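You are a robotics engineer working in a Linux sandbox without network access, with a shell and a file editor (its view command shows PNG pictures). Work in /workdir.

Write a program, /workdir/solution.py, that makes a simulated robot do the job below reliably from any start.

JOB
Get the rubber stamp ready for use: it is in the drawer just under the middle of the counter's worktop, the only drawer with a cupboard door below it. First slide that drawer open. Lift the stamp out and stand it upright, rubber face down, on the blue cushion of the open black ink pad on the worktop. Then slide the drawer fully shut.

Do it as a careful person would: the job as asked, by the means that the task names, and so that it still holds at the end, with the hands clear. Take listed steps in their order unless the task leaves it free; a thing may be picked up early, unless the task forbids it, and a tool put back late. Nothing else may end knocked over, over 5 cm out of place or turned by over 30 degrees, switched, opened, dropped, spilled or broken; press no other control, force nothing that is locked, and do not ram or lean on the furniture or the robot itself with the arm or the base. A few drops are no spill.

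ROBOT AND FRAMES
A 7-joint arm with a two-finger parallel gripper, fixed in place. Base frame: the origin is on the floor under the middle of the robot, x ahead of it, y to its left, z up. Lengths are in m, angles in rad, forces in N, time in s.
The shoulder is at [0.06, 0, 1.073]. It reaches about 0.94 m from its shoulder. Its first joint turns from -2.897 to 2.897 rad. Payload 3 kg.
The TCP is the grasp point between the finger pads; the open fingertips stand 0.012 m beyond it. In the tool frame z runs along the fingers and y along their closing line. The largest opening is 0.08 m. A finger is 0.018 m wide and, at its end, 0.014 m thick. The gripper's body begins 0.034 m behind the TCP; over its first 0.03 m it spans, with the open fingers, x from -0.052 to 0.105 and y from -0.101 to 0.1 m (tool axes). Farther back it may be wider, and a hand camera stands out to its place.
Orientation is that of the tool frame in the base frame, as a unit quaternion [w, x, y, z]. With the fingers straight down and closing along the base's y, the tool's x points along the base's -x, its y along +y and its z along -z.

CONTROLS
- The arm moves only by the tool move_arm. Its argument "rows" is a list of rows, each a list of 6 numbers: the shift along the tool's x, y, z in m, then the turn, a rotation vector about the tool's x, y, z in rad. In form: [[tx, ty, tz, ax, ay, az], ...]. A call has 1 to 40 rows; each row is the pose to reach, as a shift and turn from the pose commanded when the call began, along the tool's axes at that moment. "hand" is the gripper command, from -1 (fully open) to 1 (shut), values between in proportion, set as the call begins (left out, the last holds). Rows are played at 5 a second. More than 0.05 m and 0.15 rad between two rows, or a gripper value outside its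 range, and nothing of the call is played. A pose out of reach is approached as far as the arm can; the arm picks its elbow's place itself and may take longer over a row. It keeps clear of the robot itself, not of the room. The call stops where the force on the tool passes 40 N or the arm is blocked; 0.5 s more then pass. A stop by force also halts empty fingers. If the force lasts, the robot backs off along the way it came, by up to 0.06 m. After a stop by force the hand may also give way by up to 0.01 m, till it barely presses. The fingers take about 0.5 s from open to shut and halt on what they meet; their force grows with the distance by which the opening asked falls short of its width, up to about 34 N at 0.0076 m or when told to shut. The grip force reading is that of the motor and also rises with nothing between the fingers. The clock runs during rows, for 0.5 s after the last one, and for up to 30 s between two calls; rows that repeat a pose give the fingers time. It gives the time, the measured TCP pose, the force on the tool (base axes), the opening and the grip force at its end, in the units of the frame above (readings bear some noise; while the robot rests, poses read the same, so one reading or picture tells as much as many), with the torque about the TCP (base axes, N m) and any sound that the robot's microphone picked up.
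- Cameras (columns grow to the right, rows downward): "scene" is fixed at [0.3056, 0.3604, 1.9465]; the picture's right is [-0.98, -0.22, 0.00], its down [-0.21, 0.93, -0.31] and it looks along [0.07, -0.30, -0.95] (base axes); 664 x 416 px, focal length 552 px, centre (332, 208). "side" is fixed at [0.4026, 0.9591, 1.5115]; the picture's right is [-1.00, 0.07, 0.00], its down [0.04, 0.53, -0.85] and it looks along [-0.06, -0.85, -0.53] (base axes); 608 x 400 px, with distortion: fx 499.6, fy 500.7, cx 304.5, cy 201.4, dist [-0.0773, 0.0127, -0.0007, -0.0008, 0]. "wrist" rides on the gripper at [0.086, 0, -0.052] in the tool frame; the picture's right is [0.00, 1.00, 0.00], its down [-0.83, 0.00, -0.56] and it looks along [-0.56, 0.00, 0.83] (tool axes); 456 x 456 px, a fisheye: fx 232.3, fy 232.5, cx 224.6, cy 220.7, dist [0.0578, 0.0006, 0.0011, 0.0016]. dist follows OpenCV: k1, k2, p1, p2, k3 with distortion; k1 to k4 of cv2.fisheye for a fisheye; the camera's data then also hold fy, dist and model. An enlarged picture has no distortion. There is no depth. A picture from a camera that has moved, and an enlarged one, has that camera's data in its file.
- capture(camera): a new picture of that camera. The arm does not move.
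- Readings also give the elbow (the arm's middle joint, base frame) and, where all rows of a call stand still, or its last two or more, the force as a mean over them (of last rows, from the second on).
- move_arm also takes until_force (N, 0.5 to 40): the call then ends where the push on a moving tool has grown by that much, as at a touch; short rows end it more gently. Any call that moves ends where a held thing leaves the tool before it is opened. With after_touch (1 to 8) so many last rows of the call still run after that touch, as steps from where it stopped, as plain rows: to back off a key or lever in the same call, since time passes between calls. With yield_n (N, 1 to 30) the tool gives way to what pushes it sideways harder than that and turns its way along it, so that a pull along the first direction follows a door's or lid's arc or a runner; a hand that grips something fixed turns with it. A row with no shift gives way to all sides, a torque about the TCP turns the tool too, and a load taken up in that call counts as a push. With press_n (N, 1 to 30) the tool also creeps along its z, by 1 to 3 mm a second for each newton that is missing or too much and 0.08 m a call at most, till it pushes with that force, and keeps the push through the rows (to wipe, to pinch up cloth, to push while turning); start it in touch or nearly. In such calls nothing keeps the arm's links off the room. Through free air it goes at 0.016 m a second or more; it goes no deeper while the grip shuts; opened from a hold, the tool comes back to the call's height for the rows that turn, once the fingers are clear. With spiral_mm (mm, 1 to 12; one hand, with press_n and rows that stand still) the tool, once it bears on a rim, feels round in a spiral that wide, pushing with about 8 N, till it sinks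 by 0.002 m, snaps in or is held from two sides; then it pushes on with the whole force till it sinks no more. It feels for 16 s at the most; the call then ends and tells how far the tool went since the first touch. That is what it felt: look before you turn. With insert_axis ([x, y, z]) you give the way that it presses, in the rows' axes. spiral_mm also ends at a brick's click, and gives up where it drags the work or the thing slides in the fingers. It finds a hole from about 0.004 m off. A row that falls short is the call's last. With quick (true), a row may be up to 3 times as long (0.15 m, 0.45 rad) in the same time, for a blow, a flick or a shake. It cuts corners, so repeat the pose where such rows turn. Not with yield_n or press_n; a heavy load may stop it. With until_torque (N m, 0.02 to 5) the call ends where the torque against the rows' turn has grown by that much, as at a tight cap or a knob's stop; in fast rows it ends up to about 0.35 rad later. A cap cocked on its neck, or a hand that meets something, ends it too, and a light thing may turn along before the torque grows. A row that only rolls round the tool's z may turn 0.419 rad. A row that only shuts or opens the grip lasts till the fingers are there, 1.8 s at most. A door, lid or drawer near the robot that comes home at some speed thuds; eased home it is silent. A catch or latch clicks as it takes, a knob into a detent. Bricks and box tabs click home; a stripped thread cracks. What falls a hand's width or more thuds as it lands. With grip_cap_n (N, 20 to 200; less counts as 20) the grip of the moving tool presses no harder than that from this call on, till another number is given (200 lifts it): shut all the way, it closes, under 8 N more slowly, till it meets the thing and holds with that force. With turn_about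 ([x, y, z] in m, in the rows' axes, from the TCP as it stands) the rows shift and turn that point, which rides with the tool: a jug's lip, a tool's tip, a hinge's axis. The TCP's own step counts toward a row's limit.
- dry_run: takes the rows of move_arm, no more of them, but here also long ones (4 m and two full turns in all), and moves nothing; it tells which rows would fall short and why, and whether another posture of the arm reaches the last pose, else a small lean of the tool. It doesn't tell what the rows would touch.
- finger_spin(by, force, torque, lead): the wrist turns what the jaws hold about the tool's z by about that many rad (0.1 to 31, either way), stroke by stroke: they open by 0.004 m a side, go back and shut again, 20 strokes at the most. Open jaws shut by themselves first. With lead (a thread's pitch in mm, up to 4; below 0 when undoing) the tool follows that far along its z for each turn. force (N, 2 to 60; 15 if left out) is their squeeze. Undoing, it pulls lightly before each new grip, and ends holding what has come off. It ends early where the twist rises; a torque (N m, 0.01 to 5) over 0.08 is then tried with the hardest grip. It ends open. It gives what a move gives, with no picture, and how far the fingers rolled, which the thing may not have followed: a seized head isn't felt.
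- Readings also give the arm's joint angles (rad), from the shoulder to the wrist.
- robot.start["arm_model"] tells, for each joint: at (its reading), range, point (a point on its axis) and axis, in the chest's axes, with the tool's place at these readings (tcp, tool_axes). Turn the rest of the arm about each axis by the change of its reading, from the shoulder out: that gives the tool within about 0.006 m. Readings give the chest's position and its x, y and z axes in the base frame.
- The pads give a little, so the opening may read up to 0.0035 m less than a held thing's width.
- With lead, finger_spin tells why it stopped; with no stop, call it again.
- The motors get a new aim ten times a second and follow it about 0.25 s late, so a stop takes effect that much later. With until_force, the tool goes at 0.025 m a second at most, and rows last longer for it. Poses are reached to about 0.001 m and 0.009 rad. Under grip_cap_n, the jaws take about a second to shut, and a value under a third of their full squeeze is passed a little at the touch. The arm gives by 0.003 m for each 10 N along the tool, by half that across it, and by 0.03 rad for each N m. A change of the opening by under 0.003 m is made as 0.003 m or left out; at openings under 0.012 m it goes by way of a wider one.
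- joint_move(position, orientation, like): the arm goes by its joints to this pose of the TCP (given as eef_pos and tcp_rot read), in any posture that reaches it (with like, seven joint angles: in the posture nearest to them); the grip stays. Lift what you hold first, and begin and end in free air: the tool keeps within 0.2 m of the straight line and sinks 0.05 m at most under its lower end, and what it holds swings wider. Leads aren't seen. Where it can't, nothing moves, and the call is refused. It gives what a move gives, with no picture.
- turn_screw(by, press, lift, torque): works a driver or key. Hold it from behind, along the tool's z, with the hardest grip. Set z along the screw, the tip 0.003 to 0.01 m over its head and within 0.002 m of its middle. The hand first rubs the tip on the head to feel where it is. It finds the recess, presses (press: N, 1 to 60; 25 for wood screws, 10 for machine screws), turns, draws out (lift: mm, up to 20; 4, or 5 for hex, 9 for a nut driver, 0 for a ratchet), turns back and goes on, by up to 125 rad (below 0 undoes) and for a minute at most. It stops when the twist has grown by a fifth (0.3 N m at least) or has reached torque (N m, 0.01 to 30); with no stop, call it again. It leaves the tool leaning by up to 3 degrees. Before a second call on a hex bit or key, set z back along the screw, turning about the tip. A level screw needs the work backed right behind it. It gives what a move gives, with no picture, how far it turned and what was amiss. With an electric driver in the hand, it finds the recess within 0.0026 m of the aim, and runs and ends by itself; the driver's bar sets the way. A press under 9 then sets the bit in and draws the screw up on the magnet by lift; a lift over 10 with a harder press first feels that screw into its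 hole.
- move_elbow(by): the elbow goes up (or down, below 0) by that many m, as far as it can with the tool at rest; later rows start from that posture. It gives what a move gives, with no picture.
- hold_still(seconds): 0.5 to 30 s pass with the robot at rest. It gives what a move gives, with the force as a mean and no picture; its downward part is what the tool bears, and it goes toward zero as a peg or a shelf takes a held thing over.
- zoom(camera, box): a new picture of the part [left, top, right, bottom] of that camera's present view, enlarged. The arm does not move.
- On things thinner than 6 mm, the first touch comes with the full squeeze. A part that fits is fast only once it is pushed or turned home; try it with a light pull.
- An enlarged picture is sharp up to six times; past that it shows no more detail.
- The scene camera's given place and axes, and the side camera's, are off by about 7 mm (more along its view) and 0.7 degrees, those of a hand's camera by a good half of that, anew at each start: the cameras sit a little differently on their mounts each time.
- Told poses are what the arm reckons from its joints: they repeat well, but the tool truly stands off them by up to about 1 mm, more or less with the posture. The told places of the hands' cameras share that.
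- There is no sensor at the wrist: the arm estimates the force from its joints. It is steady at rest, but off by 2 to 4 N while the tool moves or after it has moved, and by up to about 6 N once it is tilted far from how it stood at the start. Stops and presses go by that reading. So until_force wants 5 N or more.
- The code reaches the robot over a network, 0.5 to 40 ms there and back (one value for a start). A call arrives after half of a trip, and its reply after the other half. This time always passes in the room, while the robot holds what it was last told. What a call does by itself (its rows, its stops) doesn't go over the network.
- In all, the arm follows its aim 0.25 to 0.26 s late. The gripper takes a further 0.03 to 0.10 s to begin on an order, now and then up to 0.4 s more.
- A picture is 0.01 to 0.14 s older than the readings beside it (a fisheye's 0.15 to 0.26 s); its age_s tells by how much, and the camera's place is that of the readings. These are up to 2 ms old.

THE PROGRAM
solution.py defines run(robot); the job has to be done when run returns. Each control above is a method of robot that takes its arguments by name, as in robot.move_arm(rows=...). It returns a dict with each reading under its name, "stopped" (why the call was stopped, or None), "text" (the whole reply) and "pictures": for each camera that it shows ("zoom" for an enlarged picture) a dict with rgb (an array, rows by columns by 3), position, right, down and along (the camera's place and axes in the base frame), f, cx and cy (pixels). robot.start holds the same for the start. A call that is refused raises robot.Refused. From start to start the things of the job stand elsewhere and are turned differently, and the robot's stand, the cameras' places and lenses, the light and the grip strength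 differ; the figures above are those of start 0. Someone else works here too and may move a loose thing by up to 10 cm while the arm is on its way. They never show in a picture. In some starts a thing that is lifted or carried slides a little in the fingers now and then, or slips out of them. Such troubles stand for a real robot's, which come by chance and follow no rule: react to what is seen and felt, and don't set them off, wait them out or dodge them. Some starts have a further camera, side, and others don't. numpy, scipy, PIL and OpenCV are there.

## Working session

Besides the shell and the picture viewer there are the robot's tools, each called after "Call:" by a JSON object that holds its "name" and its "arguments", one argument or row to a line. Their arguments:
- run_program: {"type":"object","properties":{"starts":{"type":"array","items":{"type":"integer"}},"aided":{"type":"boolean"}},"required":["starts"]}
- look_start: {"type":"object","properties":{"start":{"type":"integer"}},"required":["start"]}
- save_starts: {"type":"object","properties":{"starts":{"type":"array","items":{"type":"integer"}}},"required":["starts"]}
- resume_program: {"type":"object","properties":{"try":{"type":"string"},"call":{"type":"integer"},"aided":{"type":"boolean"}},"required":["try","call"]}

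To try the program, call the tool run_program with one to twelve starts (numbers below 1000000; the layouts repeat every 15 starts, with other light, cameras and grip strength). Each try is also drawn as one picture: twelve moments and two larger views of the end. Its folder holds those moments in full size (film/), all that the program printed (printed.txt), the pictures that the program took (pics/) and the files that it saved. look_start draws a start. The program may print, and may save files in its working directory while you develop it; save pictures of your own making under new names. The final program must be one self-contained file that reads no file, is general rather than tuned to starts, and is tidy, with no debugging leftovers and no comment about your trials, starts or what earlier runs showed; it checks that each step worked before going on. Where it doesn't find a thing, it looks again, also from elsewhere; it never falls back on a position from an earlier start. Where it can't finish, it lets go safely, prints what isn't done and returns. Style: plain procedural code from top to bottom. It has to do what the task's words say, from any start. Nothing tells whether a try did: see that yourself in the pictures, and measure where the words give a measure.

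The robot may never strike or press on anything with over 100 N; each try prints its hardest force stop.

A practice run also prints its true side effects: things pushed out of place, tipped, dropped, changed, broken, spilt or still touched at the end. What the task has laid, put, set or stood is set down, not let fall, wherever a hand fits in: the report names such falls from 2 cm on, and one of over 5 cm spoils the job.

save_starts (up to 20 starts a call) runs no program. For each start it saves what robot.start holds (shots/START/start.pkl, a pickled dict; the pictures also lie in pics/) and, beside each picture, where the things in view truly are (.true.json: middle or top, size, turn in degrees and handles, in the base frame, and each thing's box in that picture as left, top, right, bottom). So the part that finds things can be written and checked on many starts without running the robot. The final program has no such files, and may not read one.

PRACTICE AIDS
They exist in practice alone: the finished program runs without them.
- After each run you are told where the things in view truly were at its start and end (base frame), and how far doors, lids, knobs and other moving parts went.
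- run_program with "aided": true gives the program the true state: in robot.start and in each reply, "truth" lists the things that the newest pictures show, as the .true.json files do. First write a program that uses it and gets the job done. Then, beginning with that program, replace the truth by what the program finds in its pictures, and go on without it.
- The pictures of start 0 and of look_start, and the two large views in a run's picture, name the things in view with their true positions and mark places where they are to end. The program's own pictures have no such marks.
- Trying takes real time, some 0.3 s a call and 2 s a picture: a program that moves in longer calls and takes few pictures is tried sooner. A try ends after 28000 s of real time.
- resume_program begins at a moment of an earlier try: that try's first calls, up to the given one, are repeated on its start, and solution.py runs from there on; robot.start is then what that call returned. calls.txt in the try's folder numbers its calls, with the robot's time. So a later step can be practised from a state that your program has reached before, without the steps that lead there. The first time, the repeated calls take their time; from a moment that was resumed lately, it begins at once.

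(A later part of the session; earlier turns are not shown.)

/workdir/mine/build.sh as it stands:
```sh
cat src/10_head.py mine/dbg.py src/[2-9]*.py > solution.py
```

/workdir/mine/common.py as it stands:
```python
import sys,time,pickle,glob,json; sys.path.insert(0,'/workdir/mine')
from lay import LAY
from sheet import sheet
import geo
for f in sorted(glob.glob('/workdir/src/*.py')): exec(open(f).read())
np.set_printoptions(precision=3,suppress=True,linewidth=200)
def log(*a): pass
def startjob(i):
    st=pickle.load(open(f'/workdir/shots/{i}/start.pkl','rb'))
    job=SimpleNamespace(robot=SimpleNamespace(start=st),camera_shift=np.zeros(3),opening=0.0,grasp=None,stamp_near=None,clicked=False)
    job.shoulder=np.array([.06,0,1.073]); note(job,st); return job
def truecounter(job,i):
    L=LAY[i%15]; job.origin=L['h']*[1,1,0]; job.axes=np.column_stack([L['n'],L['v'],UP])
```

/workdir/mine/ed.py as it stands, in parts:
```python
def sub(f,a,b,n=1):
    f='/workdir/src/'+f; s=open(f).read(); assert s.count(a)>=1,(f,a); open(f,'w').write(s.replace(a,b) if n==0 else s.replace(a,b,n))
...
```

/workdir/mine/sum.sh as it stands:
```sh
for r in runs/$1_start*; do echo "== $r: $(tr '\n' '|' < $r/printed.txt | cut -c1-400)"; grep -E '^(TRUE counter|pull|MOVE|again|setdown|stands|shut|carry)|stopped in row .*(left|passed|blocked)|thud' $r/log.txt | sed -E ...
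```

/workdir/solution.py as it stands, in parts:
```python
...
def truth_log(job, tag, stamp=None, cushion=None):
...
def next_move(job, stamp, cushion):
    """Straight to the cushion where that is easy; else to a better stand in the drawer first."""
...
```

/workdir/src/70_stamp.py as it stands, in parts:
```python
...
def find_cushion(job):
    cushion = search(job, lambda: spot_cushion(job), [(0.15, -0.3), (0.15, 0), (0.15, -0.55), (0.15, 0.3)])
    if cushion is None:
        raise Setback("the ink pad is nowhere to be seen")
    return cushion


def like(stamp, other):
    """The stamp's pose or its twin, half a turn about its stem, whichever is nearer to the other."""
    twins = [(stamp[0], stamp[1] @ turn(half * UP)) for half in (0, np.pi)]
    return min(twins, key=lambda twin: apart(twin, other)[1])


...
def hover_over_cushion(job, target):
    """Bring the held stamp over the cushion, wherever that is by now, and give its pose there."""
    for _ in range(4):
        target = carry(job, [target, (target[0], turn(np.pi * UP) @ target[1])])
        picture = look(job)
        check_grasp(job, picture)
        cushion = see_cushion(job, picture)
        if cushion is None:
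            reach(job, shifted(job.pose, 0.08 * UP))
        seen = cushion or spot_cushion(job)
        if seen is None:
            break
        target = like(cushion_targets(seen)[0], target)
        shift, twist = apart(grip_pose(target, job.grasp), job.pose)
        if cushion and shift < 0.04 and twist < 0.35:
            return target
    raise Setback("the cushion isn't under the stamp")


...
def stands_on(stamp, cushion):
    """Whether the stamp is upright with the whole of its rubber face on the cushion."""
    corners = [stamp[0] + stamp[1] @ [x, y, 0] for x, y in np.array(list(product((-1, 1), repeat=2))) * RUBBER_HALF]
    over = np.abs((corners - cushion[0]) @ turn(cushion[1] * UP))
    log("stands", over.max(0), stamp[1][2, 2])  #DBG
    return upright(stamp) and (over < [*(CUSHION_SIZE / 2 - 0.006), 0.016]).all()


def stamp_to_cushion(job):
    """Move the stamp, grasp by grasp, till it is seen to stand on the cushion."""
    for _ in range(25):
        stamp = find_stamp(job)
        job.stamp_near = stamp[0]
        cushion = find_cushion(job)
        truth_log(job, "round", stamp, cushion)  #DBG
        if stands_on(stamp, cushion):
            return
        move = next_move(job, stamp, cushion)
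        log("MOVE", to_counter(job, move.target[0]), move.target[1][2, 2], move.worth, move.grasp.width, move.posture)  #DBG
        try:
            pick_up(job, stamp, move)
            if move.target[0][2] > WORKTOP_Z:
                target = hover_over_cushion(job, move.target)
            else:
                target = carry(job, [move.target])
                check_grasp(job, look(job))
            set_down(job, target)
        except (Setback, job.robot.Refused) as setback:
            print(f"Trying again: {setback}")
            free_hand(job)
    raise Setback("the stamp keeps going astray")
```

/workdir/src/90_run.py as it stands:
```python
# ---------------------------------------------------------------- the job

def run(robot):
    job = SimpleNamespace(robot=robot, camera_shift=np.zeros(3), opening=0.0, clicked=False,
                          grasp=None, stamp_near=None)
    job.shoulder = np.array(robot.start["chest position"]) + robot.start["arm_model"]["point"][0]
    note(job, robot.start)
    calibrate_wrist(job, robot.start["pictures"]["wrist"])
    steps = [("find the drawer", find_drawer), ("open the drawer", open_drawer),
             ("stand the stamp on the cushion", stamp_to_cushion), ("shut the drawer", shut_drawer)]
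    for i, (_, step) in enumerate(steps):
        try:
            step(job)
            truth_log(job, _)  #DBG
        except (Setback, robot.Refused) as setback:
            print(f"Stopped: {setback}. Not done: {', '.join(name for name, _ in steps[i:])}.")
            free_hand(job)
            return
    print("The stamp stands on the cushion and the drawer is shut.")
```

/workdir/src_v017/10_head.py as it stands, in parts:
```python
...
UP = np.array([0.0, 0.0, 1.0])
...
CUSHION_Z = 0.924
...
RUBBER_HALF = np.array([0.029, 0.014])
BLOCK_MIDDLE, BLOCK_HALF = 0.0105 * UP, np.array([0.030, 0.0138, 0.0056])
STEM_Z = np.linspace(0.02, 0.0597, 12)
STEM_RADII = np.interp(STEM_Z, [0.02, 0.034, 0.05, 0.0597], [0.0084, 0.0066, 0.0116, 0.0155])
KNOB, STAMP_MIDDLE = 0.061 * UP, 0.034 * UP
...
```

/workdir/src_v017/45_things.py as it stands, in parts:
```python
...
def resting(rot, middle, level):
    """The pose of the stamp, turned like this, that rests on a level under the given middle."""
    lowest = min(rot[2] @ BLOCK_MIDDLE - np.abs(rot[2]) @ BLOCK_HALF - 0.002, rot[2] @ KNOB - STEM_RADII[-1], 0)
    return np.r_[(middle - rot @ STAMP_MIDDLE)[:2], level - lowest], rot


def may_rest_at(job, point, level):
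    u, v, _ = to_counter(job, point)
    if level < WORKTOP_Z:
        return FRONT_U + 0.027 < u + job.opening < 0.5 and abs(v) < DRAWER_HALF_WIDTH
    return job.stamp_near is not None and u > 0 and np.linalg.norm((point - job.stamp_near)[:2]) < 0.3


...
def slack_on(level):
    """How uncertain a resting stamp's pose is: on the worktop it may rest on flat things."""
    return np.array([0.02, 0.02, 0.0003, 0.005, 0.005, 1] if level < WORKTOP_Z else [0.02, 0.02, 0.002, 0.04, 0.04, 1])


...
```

```bash
cd /workdir; cat > /tmp/e.py <<'EOF'
exec(open('/workdir/mine/ed.py').read())
sub('10_head.py','BLOCK_MIDDLE, BLOCK_HALF = 0.0105 * UP, np.array([0.030, 0.0138, 0.0056])','BLOCK_MIDDLE, BLOCK_HALF = 0.0085 * UP, np.array([0.030, 0.0138, 0.0075])')
sub('45_things.py','''    lowest = min(rot[2] @ BLOCK_MIDDLE - np.abs(rot[2]) @ BLOCK_HALF - 0.002, rot[2] @ KNOB - STEM_RADII[-1], 0)
''','''    lowest = min(rot[2] @ BLOCK_MIDDLE - np.abs(rot[2]) @ BLOCK_REACH, rot[2] @ KNOB - STEM_RADII[-1])
''')
sub('10_head.py','''STEM_Z =''','''BLOCK_REACH = np.array([0.031, 0.016, 0.0085])
STEM_Z =''')
sub('45_things.py','''    return job.stamp_near is not None and u > 0 and np.linalg.norm((point - job.stamp_near)[:2]) < 0.3
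''','''    if level == CUSHION_Z:
        return job.cushion is not None and np.linalg.norm((point - job.cushion[0])[:2]) < 0.08
    return job.stamp_near is not None and u > 0 and np.linalg.norm((point - job.stamp_near)[:2]) < 0.3
''')
sub('45_things.py','[0.02, 0.02, 0.002, 0.04, 0.04, 1]','[0.02, 0.02, 0.003, 0.04, 0.04, 1]')
sub('70_stamp.py','''        cushion = find_cushion(job)
        truth_log(job, "round", stamp, cushion)  #DBG
        if stands_on(stamp, cushion):
            return
        move = next_move(job, stamp, cushion)
''','''        job.cushion = find_cushion(job)
        truth_log(job, "round", stamp, job.cushion)  #DBG
        if stands_on(stamp, job.cushion):
            return
        move = next_move(job, stamp, job.cushion)
''')
sub('70_stamp.py','''            break
        target = like(''','''            break
        job.cushion = seen
        target = like(''')
sub('90_run.py','grasp=None, stamp_near=None','grasp=None, stamp_near=None, cushion=None')
EOF
python3 /tmp/e.py; sed -i 's/clicked=False)/clicked=False,cushion=None)/' mine/common.py; sh mine/build.sh; python3 -c "import solution"; grep -n "BLOCK_" solution.py
```

```text
28:BLOCK_MIDDLE, BLOCK_HALF = 0.0085 * UP, np.array([0.030, 0.0138, 0.0075])
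29:BLOCK_REACH = np.array([0.031, 0.016, 0.0085])
555:    block = np.abs(normals @ (BLOCK_MIDDLE - eye)) - np.abs(normals) @ BLOCK_HALF
595:    lowest = min(rot[2] @ BLOCK_MIDDLE - np.abs(rot[2]) @ BLOCK_REACH, rot[2] @ KNOB - STEM_RADII[-1])
610:    parts = np.array([KNOB, BLOCK_MIDDLE + [0.027, 0, 0], BLOCK_MIDDLE - [0.027, 0, 0]])
712:        ends = [place + rot @ (BLOCK_MIDDLE + [x, 0, 0]) + 0.004 * UP for x in (-0.022, 0.022)]
```

Call:
{"name": "run_program", "arguments": {
  "starts": [33,34,35,36,37,38,39,40,41,42,43,44],
  "aided": true
}}

```text
start 33: the program ran to its end; ended at 158 s after 89 calls; force stops 0; side effects: none; picture: runs/018_start33/film.png
truly, at the start (base frame, m): left counter cupboard drawer middle [0.826, 0.448, 0.779], slid to 0.0 (shut 0.0, open 0.475); ink pad top [0.754, 0.004, 0.924], turned -179.0 degrees
truly, at the end (base frame, m): left counter cupboard drawer middle [0.826, 0.448, 0.779], slid to 0.0 (shut 0.0, open 0.475); rubber stamp middle [0.752, 0.011, 0.963], turned -176.0 degrees; ink pad top [0.754, 0.004, 0.924], turned -179.0 degrees; kitchen scale tare button middle [0.692, 0.345, 0.929], slid to -0.0 (shut 0.0, open 0.002); kitchen scale middle [0.778, 0.4, 0.919], turned -90.0 degrees; scoop middle [0.728, 0.73, 0.931], turned -90.0 degrees
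truly, parts that move: left counter cupboard drawer slides from 0 (shut) to 475 (open) mm: 0 at the start, 0 to 451.6 on the way, 0 at the end; kitchen scale tare button slides from 0 (shut) to 2 (open) mm: -0 at the start, -0 to -0 on the way, -0 at the end; left counter cupboard door turns from 0 (shut) to 94 (open) degrees: 0 at the start, 0 to 0 on the way, 0 at the end; cash box lid turns from 0 (shut) to 105 (open) degrees: -0 at the start, -0 to -0 on the way, -0 at the end
The stamp stands on the cushion and the drawer is shut.

start 34: the program ran to its end; ended at 128 s after 65 calls; force stops 0; side effects: none; picture: runs/018_start34/film.png
truly, at the start (base frame, m): left counter cupboard drawer middle [0.498, -0.726, 0.779], slid to 0.0 (shut 0.0, open 0.475); ink pad top [0.009, -0.626, 0.924], turned -76.0 degrees; kitchen scale tare button middle [0.395, -0.592, 0.929], slid to -0.0 (shut 0.0, open 0.002); kitchen scale middle [0.45, -0.678, 0.919], turned 180.0 degrees
truly, at the end (base frame, m): left counter cupboard drawer middle [0.498, -0.726, 0.779], slid to 0.0001 (shut 0.0, open 0.475); rubber stamp middle [0.01, -0.626, 0.963], turned -75.0 degrees; ink pad top [0.009, -0.626, 0.924], turned -76.0 degrees; kitchen scale tare button middle [0.395, -0.592, 0.929], slid to -0.0 (shut 0.0, open 0.002); kitchen scale middle [0.45, -0.678, 0.919], turned 180.0 degrees; scoop middle [0.78, -0.628, 0.931], turned 180.0 degrees
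truly, parts that move: left counter cupboard drawer slides from 0 (shut) to 475 (open) mm: 0 at the start, 0 to 462 on the way, 0.1 at the end; kitchen scale tare button slides from 0 (shut) to 2 (open) mm: -0 at the start, -0 to -0 on the way, -0 at the end; left counter cupboard door turns from 0 (shut) to 94 (open) degrees: 0 at the start, 0 to 0 on the way, 0 at the end; cash box key turns from 0 (shut) to 90 (open) degrees: 0 at the start, 0 to 0 on the way, 0 at the end; cash box lid turns from 0 (shut) to 105 (open) degrees: -0 at the start, -0 to -0 on the way, -0 at the end
The stamp stands on the cushion and the drawer is shut.

start 35: the program ran to its end; ended at 119 s after 64 calls; force stops 0; side effects: none; picture: runs/018_start35/film.png
truly, at the start (base frame, m): left counter cupboard drawer middle [0.676, 0.597, 0.779], slid to 0.0 (shut 0.0, open 0.475); ink pad top [0.619, 0.238, 0.924], turned -22.0 degrees
truly, at the end (base frame, m): left counter cupboard drawer middle [0.676, 0.597, 0.779], slid to 0.0003 (shut 0.0, open 0.475); rubber stamp middle [0.618, 0.237, 0.963], turned -22.0 degrees; ink pad top [0.621, 0.238, 0.924], turned -21.0 degrees; kitchen scale tare button middle [0.542, 0.495, 0.929], slid to -0.0 (shut 0.0, open 0.002); kitchen scale middle [0.628, 0.55, 0.919], turned -90.0 degrees; scoop middle [0.578, 0.88, 0.931], turned -90.0 degrees
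truly, parts that move: left counter cupboard drawer slides from 0 (shut) to 475 (open) mm: 0 at the start, 0 to 447.8 on the way, 0.3 at the end; kitchen scale tare button slides from 0 (shut) to 2 (open) mm: -0 at the start, -0 to -0 on the way, -0 at the end; left counter cupboard door turns from 0 (shut) to 94 (open) degrees: 0 at the start, 0 to 0 on the way, 0 at the end; cash box key turns from 0 (shut) to 90 (open) degrees: 0 at the start, 0 to 0 on the way, 0 at the end; cash box lid turns from 0 (shut) to 105 (open) degrees: -0 at the start, -0 to -0 on the way, -0 at the end
The stamp stands on the cushion and the drawer is shut.

start 36: the program ran to its end; ended at 129 s after 65 calls; force stops 0; side effects: none; picture: runs/018_start36/film.png
truly, at the start (base frame, m): left counter cupboard drawer middle [0.876, 0.298, 0.779], slid to 0.0 (shut 0.0, open 0.475); ink pad top [0.688, -0.177, 0.924], turned -52.0 degrees; kitchen scale tare button middle [0.742, 0.195, 0.929], slid to -0.0 (shut 0.0, open 0.002)
truly, at the end (base frame, m): left counter cupboard drawer middle [0.876, 0.298, 0.779], slid to -0.0 (shut 0.0, open 0.475); rubber stamp middle [0.69, -0.177, 0.963], turned -52.0 degrees; ink pad top [0.688, -0.177, 0.924], turned -53.0 degrees; kitchen scale tare button middle [0.742, 0.195, 0.929], slid to -0.0 (shut 0.0, open 0.002); kitchen scale middle [0.828, 0.25, 0.919], turned -90.0 degrees; scoop middle [0.778, 0.58, 0.931], turned -90.0 degrees
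truly, parts that move: left counter cupboard drawer slides from 0 (shut) to 475 (open) mm: 0 at the start, 0 to 463.4 on the way, -0 at the end; kitchen scale tare button slides from 0 (shut) to 2 (open) mm: -0 at the start, -0 to -0 on the way, -0 at the end; left counter cupboard door turns from 0 (shut) to 94 (open) degrees: 0 at the start, 0 to 0 on the way, 0 at the end; cash box key turns from 0 (shut) to 90 (open) degrees: 0 at the start, 0 to 0 on the way, 0 at the end; cash box lid turns from 0 (shut) to 105 (open) degrees: -0 at the start, -0 to -0 on the way, -0 at the end
The stamp stands on the cushion and the drawer is shut.

start 37: the program ran to its end; ended at 133 s after 68 calls; force stops 0; side effects: none; picture: runs/018_start37/film.png
truly, at the start (base frame, m): left counter cupboard drawer middle [0.776, 0.548, 0.779], slid to 0.0 (shut 0.0, open 0.475); ink pad top [0.944, 0.091, 0.924], turned -8.0 degrees; coin middle [0.628, -0.05, 0.911], turned -80.0 degrees
truly, at the end (base frame, m): left counter cupboard drawer middle [0.776, 0.548, 0.779], slid to 0.0 (shut 0.0, open 0.475); rubber stamp middle [0.94, 0.089, 0.963], turned 171.0 degrees; ink pad top [0.943, 0.091, 0.924], turned -8.0 degrees; kitchen scale tare button middle [0.642, 0.445, 0.929], slid to -0.0 (shut 0.0, open 0.002); kitchen scale middle [0.728, 0.5, 0.919], turned -90.0 degrees; scoop middle [0.678, 0.83, 0.931], turned -90.0 degrees
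truly, parts that move: left counter cupboard drawer slides from 0 (shut) to 475 (open) mm: 0 at the start, 0 to 463.4 on the way, 0 at the end; kitchen scale tare button slides from 0 (shut) to 2 (open) mm: -0 at the start, -0 to -0 on the way, -0 at the end; left counter cupboard door turns from 0 (shut) to 94 (open) degrees: 0 at the start, 0 to 0 on the way, 0 at the end; cash box key turns from 0 (shut) to 90 (open) degrees: 0 at the start, 0 to 0 on the way, 0 at the end; cash box lid turns from 0 (shut) to 105 (open) degrees: -0 at the start, -0 to -0 on the way, -0 at the end
The stamp stands on the cushion and the drawer is shut.

start 38: the program ran to its end; ended at 133 s after 67 calls; force stops 0; side effects: none; picture: runs/018_start38/film.png
truly, at the start (base frame, m): left counter cupboard drawer middle [0.826, 0.447, 0.779], slid to 0.0 (shut 0.0, open 0.475); ink pad top [0.866, 0.205, 0.924], turned 71.0 degrees; coin middle [0.678, -0.15, 0.911], turned -80.0 degrees; coin middle [0.698, -0.21, 0.911], turned -130.0 degrees; coin middle [0.758, -0.18, 0.911], turned 180.0 degrees
truly, at the end (base frame, m): left counter cupboard drawer middle [0.826, 0.447, 0.779], slid to 0.0 (shut 0.0, open 0.475); rubber stamp middle [0.866, 0.207, 0.963], turned 72.0 degrees; ink pad top [0.866, 0.205, 0.924], turned 71.0 degrees; kitchen scale tare button middle [0.692, 0.345, 0.929], slid to -0.0 (shut 0.0, open 0.002); kitchen scale middle [0.778, 0.4, 0.919], turned -90.0 degrees; scoop middle [0.728, 0.73, 0.931], turned -90.0 degrees; ink pad middle [0.832, 0.217, 0.918], turned 71.0 degrees
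truly, parts that move: left counter cupboard drawer slides from 0 (shut) to 475 (open) mm: 0 at the start, 0 to 446.2 on the way, 0 at the end; kitchen scale tare button slides from 0 (shut) to 2 (open) mm: -0 at the start, -0 to -0 on the way, -0 at the end; left counter cupboard door turns from 0 (shut) to 94 (open) degrees: 0 at the start, 0 to 0 on the way, 0 at the end
The stamp stands on the cushion and the drawer is shut.

start 39: the program ran to its end; ended at 173 s after 102 calls; force stops 0; side effects: none; picture: runs/018_start39/film.png
truly, at the start (base frame, m): left counter cupboard drawer middle [0.55, 0.759, 0.779], slid to 0.0 (shut 0.0, open 0.475); ink pad top [0.672, 0.421, 0.924], turned 174.0 degrees
truly, at the end (base frame, m): left counter cupboard drawer middle [0.55, 0.759, 0.779], slid to 0.0003 (shut 0.0, open 0.475); rubber stamp middle [0.669, 0.421, 0.963], turned -6.0 degrees; ink pad top [0.673, 0.421, 0.924], turned 174.0 degrees; kitchen scale tare button middle [0.528, 0.592, 0.929], slid to -0.0 (shut 0.0, open 0.002); kitchen scale middle [0.55, 0.692, 0.919], turned -45.0 degrees; scoop middle [0.281, 0.89, 0.931], turned -45.0 degrees; ink pad middle [0.669, 0.385, 0.918], turned 174.0 degrees
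truly, parts that move: left counter cupboard drawer slides from 0 (shut) to 475 (open) mm: 0 at the start, 0 to 443.3 on the way, 0.3 at the end; kitchen scale tare button slides from 0 (shut) to 2 (open) mm: -0 at the start, -0 to -0 on the way, -0 at the end; left counter cupboard door turns from 0 (shut) to 94 (open) degrees: 0 at the start, 0 to 0 on the way, 0 at the end
The stamp stands on the cushion and the drawer is shut.

start 40: the program ran to its end; ended at 135 s after 69 calls; force stops 0; side effects: none; picture: runs/018_start40/film.png
truly, at the start (base frame, m): left counter cupboard drawer middle [0.776, 0.497, 0.779], slid to 0.0 (shut 0.0, open 0.475); ink pad top [0.718, 0.07, 0.924], turned 153.0 degrees; kitchen scale tare button middle [0.642, 0.395, 0.929], slid to -0.0 (shut 0.0, open 0.002)
truly, at the end (base frame, m): left counter cupboard drawer middle [0.776, 0.497, 0.779], slid to 0.0 (shut 0.0, open 0.475); rubber stamp middle [0.721, 0.068, 0.963], turned -26.0 degrees; ink pad top [0.718, 0.07, 0.924], turned 153.0 degrees; kitchen scale tare button middle [0.642, 0.395, 0.929], slid to -0.0 (shut 0.0, open 0.002); kitchen scale middle [0.728, 0.45, 0.919], turned -90.0 degrees; scoop middle [0.678, 0.78, 0.931], turned -90.0 degrees
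truly, parts that move: left counter cupboard drawer slides from 0 (shut) to 475 (open) mm: 0 at the start, 0 to 462.1 on the way, 0 at the end; kitchen scale tare button slides from 0 (shut) to 2 (open) mm: -0 at the start, -0 to -0 on the way, -0 at the end; left counter cupboard door turns from 0 (shut) to 94 (open) degrees: 0 at the start, 0 to 0 on the way, 0 at the end; cash box key turns from 0 (shut) to 90 (open) degrees: 0 at the start, 0 to 0 on the way, 0 at the end; cash box lid turns from 0 (shut) to 105 (open) degrees: -0 at the start, -0 to -0 on the way, -0 at the end
The stamp stands on the cushion and the drawer is shut.

start 41: the program ran to its end; ended at 209 s after 135 calls; force stops 0; side effects: none; picture: runs/018_start41/film.png
truly, at the start (base frame, m): left counter cupboard drawer middle [0.726, 0.447, 0.779], slid to 0.0 (shut 0.0, open 0.475); ink pad top [0.686, 0.162, 0.924], turned 145.0 degrees; kitchen scale tare button middle [0.592, 0.345, 0.929], slid to -0.0 (shut 0.0, open 0.002)
truly, at the end (base frame, m): left counter cupboard drawer middle [0.726, 0.447, 0.779], slid to 0.0001 (shut 0.0, open 0.475); rubber stamp middle [0.682, 0.154, 0.963], turned -34.0 degrees; ink pad top [0.686, 0.156, 0.924], turned 146.0 degrees; kitchen scale tare button middle [0.592, 0.345, 0.929], slid to -0.0 (shut 0.0, open 0.002); kitchen scale middle [0.678, 0.4, 0.919], turned -90.0 degrees; scoop middle [0.628, 0.73, 0.931], turned -90.0 degrees; ink pad middle [0.666, 0.126, 0.918], turned 146.0 degrees
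truly, parts that move: left counter cupboard drawer slides from 0 (shut) to 475 (open) mm: 0 at the start, 0 to 351.5 on the way, 0.1 at the end; kitchen scale tare button slides from 0 (shut) to 2 (open) mm: -0 at the start, -0 to -0 on the way, -0 at the end; left counter cupboard door turns from 0 (shut) to 94 (open) degrees: 0 at the start, 0 to 0 on the way, 0 at the end; cash box key turns from 0 (shut) to 90 (open) degrees: 0 at the start, 0 to 0 on the way, 0 at the end
Trying again: stopped in row 30: the held thing left the tool; the commanded pose is now the measured one
The stamp stands on the cushion and the drawer is shut.

start 42: the program ran to its end; ended at 137 s after 67 calls; force stops 0; side effects: none; picture: runs/018_start42/film.png
truly, at the start (base frame, m): left counter cupboard drawer middle [0.676, 0.598, 0.779], slid to 0.0 (shut 0.0, open 0.475); ink pad top [0.838, 0.219, 0.924], turned 172.0 degrees; coin middle [0.528, 0.0, 0.911], turned -80.0 degrees; coin middle [0.608, -0.03, 0.911], turned -180.0 degrees; kitchen scale tare button middle [0.542, 0.495, 0.929], slid to -0.0 (shut 0.0, open 0.002); coin middle [0.548, -0.06, 0.911], turned -130.0 degrees
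truly, at the end (base frame, m): left counter cupboard drawer middle [0.676, 0.598, 0.779], slid to 0.0 (shut 0.0, open 0.475); rubber stamp middle [0.837, 0.217, 0.963], turned 172.0 degrees; ink pad top [0.838, 0.219, 0.924], turned 172.0 degrees; kitchen scale tare button middle [0.542, 0.495, 0.929], slid to -0.0 (shut 0.0, open 0.002); kitchen scale middle [0.628, 0.55, 0.919], turned -90.0 degrees; scoop middle [0.578, 0.88, 0.931], turned -90.0 degrees
truly, parts that move: left counter cupboard drawer slides from 0 (shut) to 475 (open) mm: 0 at the start, 0 to 447.6 on the way, 0 at the end; kitchen scale tare button slides from 0 (shut) to 2 (open) mm: -0 at the start, -0 to -0 on the way, -0 at the end; left counter cupboard door turns from 0 (shut) to 94 (open) degrees: 0 at the start, 0 to 0 on the way, 0 at the end; cash box key turns from 0 (shut) to 90 (open) degrees: 0 at the start, 0 to 0 on the way, 0 at the end; cash box lid turns from 0 (shut) to 105 (open) degrees: -0 at the start, -0 to -0 on the way, -0 at the end
The stamp stands on the cushion and the drawer is shut.

start 43: the program ran to its end; ended at 139 s after 75 calls; force stops 0; side effects: none; picture: runs/018_start43/film.png
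truly, at the start (base frame, m): left counter cupboard drawer middle [0.479, 0.83, 0.779], slid to 0.0 (shut 0.0, open 0.475); ink pad top [0.643, 0.587, 0.924], turned 61.0 degrees
truly, at the end (base frame, m): left counter cupboard drawer middle [0.479, 0.83, 0.779], slid to 0.0 (shut 0.0, open 0.475); rubber stamp middle [0.643, 0.587, 0.963], turned -119.0 degrees; ink pad top [0.643, 0.587, 0.924], turned 61.0 degrees; kitchen scale tare button middle [0.457, 0.663, 0.929], slid to -0.0 (shut 0.0, open 0.002); kitchen scale middle [0.479, 0.762, 0.919], turned -45.0 degrees; scoop middle [0.211, 0.96, 0.931], turned -45.0 degrees; ink pad middle [0.612, 0.605, 0.918], turned 61.0 degrees
truly, parts that move: left counter cupboard drawer slides from 0 (shut) to 475 (open) mm: 0 at the start, 0 to 442.2 on the way, 0 at the end; kitchen scale tare button slides from 0 (shut) to 2 (open) mm: -0 at the start, -0 to -0 on the way, -0 at the end; left counter cupboard door turns from 0 (shut) to 94 (open) degrees: 0 at the start, 0 to 0 on the way, 0 at the end; cash box key turns from 0 (shut) to 90 (open) degrees: 0 at the start, 0 to 0 on the way, 0 at the end
The stamp stands on the cushion and the drawer is shut.

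start 44: the program ran to its end; ended at 129 s after 68 calls; force stops 0; side effects: none; picture: runs/018_start44/film.png
truly, at the start (base frame, m): left counter cupboard drawer middle [0.726, 0.548, 0.779], slid to 0.0 (shut 0.0, open 0.475); ink pad top [0.571, 0.307, 0.924], turned 153.0 degrees; ink pad middle [0.555, 0.275, 0.918], turned 153.0 degrees; coin middle [0.578, -0.05, 0.911], turned -80.0 degrees; kitchen scale tare button middle [0.592, 0.445, 0.929], slid to -0.0 (shut 0.0, open 0.002); coin middle [0.598, -0.11, 0.911], turned -130.0 degrees
truly, at the end (base frame, m): left counter cupboard drawer middle [0.726, 0.548, 0.779], slid to 0.0 (shut 0.0, open 0.475); rubber stamp middle [0.571, 0.302, 0.963], turned -24.0 degrees; ink pad top [0.572, 0.307, 0.924], turned 153.0 degrees; kitchen scale tare button middle [0.592, 0.445, 0.929], slid to -0.0 (shut 0.0, open 0.002); kitchen scale middle [0.678, 0.5, 0.919], turned -90.0 degrees; ink pad middle [0.555, 0.275, 0.918], turned 153.0 degrees; scoop middle [0.628, 0.83, 0.931], turned -90.0 degrees
truly, parts that move: left counter cupboard drawer slides from 0 (shut) to 475 (open) mm: 0 at the start, 0 to 462.1 on the way, 0 at the end; kitchen scale tare button slides from 0 (shut) to 2 (open) mm: -0 at the start, -0 to -0 on the way, -0 at the end; left counter cupboard door turns from 0 (shut) to 94 (open) degrees: 0 at the start, 0 to 0 on the way, 0 at the end
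The stamp stands on the cushion and the drawer is shut.
```

```bash
cd /workdir; ls runs | tail -13 | tr '\n' ' '; echo; sh mine/sum.sh 018 | cut -c1-1100
```

```text
017_start6 018_start33 018_start34 018_start35 018_start36 018_start37 018_start38 018_start39 018_start40 018_start41 018_start42 018_start43 018_start44 
== runs/018_start33: The stamp stands on the cushion and the drawer is shut.|
TRUE counter [-1.662 -0.489] -0.300;pull 0.452 ((-0.01), (-0.01));stands [0.24 0.589 0.165] 1.0000;MOVE [-0.16 0. 0.759] 1.0000 0.241 0.030 ;again [0.684 3.768 0.086] 0.040 0.910;carry 3 [0.255 0.255 0.255 0.654 0.654 0.654 0.495 0.495 0.495];again [-1.145 0.32 -2.522] 0.024 0.931;setdown [ 0. 0.001 -0.001];stands [0.356 0.469 0.165] 1.0000;MOVE [ 0.167 -0.438 0.924] 1.0000 0.948 0.030 ;again [ 3.014 1.695 -0.049] 0.047 0.919;carry 0 [1. 1. 1. 1. 1. 1. 1. 1. 1.];again [ 0.476 0.006 -0.914] 0.064 0.892;setdown [-0.001 0.001 -0.001];stands [0.031 0.019 0.002] 0.999;shut -0.000;
   minswing 0.0765
== runs/018_start34: The stamp stands on the cushion and the drawer is shut.|
TRUE counter [-0.488 3.661] 0.400;pull 0.465 ((-0.01), (-0.01));stands [0.276 0.682 0.165] 1.0000;MOVE [ 0.16 -0.501 0.924] 1.0000 0.947 0.030 ;again [ 2.951 0.105 -0.003] 0.003 0.931;carry 0 [1. 1. 1. 1. 1. 1. 1. 1. 1.];again [ 0.197 0.987 -0.963] 0.013 0.883;setdown [ 0. 0.001 -0. ];stands [0.03 0.015 0.001] 0.999;shut 0.000;
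   minswing 0.0609
== runs/018_start35: The stamp stands on the cushion and the drawer is shut.|
TRUE counter [-1.178 -1.679] 0.400;pull 0.465 ((-0.01), (-0.01));pull 0.450 ((-0.01), (-0.01));stands [0.538 0.245 0.165] 1.0000;MOVE [ 0.191 -0.358 0.924] 1.0000 0.998 0.030 ;again [ 0.73 1.441 -0.008] 0.001 0.937;carry 0 [1. 1. 1. 1. 1. 1. 1. 1. 1.];again [-0.091 0.358 -2.354] 0.039 0.930;setdown [-0. 0.001 -0.002];stands [0.029 0.015 0.001] 0.999;shut 0.001;
   minswing 0.0411
== runs/018_start36: The stamp stands on the cushion and the drawer is shut.|
TRUE counter [-1.569 0.385] 0.300;pull 0.465 ((-0.35), (-0.35));stands [0.425 0.077 0.165] 1.0000;MOVE [ 0.057 -0.468 0.924] 1.0000 0.917 0.030 ;again [1.342 2.702 0.037] 0.011 0.937;carry 0 [1. 1. 1. 1. 1. 1. 1. 1. 1.];again [ 0.463 -1.415 -0.896] 0.021 0.942;setdown [-0.001 -0.001 -0.001];stands [0.03 0.015 0. ] 1.0000;shut -0.000;
   minswing 0.0765
== runs/018_start37: The stamp stands on the cushion and the drawer is shut.|
TRUE counter [2.084 1.616] 0.200;pull 0.465 ((-0.01), (-0.01));stands [0.736 0.543 0.165] 1.0000;MOVE [ 0.422 -0.468 0.924] 1.0000 0.677 0.030 ;again [-0.936 3.441 0.141] 0.001 0.925;carry 0 [0.984 0.984 0.984 0.978 0.977 0.977 0.963 0.962 0.961];again [-2.403 -1.149 -0.592] 0.036 0.924;setdown [ 0. -0. -0.];stands [0.03 0.016 0.002] 1.0000;shut -0.000;
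   minswing 0.0765
== runs/018_start38: The stamp stands on the cushion and the drawer is shut.|
TRUE counter [-1.135 -6.489] 0.400;pull 0.449 ((-0.01), (-0.01));stands [0.046 0.636 0.165] 1.0000;MOVE [ 0.313 -0.247 0.924] 1.0000 0.565 0.030 ;again [1.039 2.368 0.038] 0.004 0.938;carry 3 [0. 0. 0. 1. 1. 1. 1. 1. 1.];again [ 0.564 -1.834 -0.125] 0.027 0.940;setdown [-0. 0.001 -0. ];stands [0.031 0.016 0. ] 1.0000;shut 0.000;
   minswing 0.0765
== runs/018_start39: The stamp stands on the cushion and the drawer is shut.|
TRUE counter [-0.405 -2.509] 0.200;pull 0.445 ((-0.35), (-1.05));stands [0.281 0.087 0.165] 1.0000;MOVE [-0.16 0. 0.759] 1.0000 0.268 0.030 ;again [ 1.301 -2.293 0.028] 0.001 0.936;carry 0 [1. 1. 1. 1. 1. 1. 1. 1. 1.];again [-0.2 0.641 0.909] 0.012 0.946;setdown [0. 0. 0.001];stands [0.436 0.044 0.165] 1.0000;MOVE [ 0.091 -0.325 0.924] 1.0000 0.941 0.030 ;again [1.467 1.623 0.018] 0.008 0.932;carry 1 [0. 1. 1. 0. 1. 1. 0. 1. 1.];again [-0.813 0.513 -2.067] 0.011 0.941;setdown [ 0.001 0. -0.002];stands [0.033 0.016 0.001] 0.999;shut 0.001;
   minswing 0.0324
== runs/018_start40: The stamp stands on the cushion and the drawer is shut.|
TRUE counter [-0.61 -6.714] 0.300;pull 0.465 ((-0.01), (-0.01));stands [0.635 0.083 0.165] 1.0000;MOVE [ 0.195 -0.43 0.924] 1.0000 0.824 0.030 ;again [ 2.099 0.321 -0.191] 0.027 0.897;carry 0 [0.858 1. 1. 0.92 1. 1. 0.814 1. 1. ];again [-1.31 1.663 -0.761] 0.042 0.881;setdown [ 0.001 0.001 -0.001];stands [0.03 0.019 0.001] 1.0000;shut -0.000;
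   minswing 0.0765
== runs/018_start41: Trying again: stopped in row 30: the held thing left the tool; the commanded pose is now the measured one|The stamp stands on the cushion and the drawer is shut.|
TRUE counter [-2.563 -0.87 ] 0.200;pull 0.351 ((-0.01), (-0.01));stands [0.347 0.125 0.165] 1.0000;MOVE [-0.16 -0. 0.759] 1.0000 -0.030 0.030 ;again [ 0.199 -1.081 0.028] 0.010 0.940;carry 3 [0. 0. 0. 0.506 0.506 0.506 0.742 0.742 0.742];again [-0.9 -0.378 -0.244] 0.052 0.944;setdown [-0.001 0. 0.001];stands [0.491 0.047 0.165] 1.0000;MOVE [ 0.203 -0.287 0.924] 1.0000 0.967 0.030 ;again [0.894 0.389 0.004] 0.000 0.923;carry 0 [1. 1. 1. 1. 1. 1. 1. 1. 1.];go [0.683 0.16 1.011] {} -> t=114.2 [0.651, 0.224, 1.0108] F=[-0.7, -0.3, 0.4] gap=0.0 stopped in row 30: the held thing left the tool; the commanded ;stands [0.077 0.06 0.016] 0.002;MOVE [ 0.206 -0.291 0.924] 1.0000 -0.094 0.030 ;again [-1.15 -1.118 -0.536] 0.007 0.933;carry 0 [0.535 0.535 0.535 0.535 0.535 0.535 0.535 0.535 0.535];again [1.736 2.092 0.896] 0.117 0.888;setdown [ 0. -0. 0.002];stands [0.03 0.028 0.003] 0.999;MOVE [ 0.206 -0.289 0.924] 1.0000 0.992 0.030 ;again [3.024 0.158 0.191] 0.016 0.927;carry 0 [1. 1. 1. 1. 1. 1. 1. 1. 1.];again [-0.84 -0.278 -1.76 ] 0.014 0.932;setdown [ 0.001 -0. -0.003];stands [0.03 0.016 0.0
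   minswing 0.0765
== runs/018_start42: The stamp stands on the cushion and the drawer is shut.|
TRUE counter [0.863 1.322] 0.300;pull 0.465 ((-0.01), (-0.01));pull 0.450 ((-0.01), (-0.01));stands [0.699 0.281 0.165] 1.0000;MOVE [ 0.402 -0.374 0.924] 1.0000 0.828 0.030 ;again [-1.064 -0.955 -0.009] 0.004 0.934;carry 0 [1. 1. 1. 1. 1. 1. 1. 1. 1.];again [ 0.418 0.837 -0.579] 0.003 0.929;setdown [ 0. -0. -0.001];stands [0.03 0.015 0.002] 0.999;shut 0.000;
   minswing 0.0468
== runs/018_start43: The stamp stands on the cushion and the drawer is shut.|
TRUE counter [-1.022 -1.369] -0.200;pull 0.447 ((-0.01), (-0.85));stands [0.151 0.451 0.165] 1.0000;MOVE [ 0.181 -0.281 0.924] 1.0000 0.767 0.030 ;again [ 1.29 -1.056 0.03 ] 0.036 0.927;carry 3 [0. 0. 0. 0.679 0.637 0.703 1. 1. 1. ];again [-0.416 -0.614 -0.22 ] 0.039 0.932;setdown [-0. -0.001 -0. ];stands [0.032 0.018 0.002] 1.0000;shut 0.001;
   minswing 0.0496
== runs/018_start44: The stamp stands on the cushion and the drawer is shut.|
TRUE counter [ 0.043 -4.841] 0.100;pull 0.465 ((-0.01), (-0.01));stands [0.355 0.057 0.165] 1.0000;MOVE [ 0.09 -0.242 0.924] 1.0000 0.952 0.030 ;again [ 0.553 2.031 -0.038] 0.013 0.912;carry 0 [1. 1. 1. 1. 1. 1. 1. 1. 1.];again [-0.578 -1.27 -2.925] 0.060 0.916;setdown [-0. 0. -0.003];stands [0.03 0.017 0.002] 0.999;shut -0.001;
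   minswing 0.0765
```

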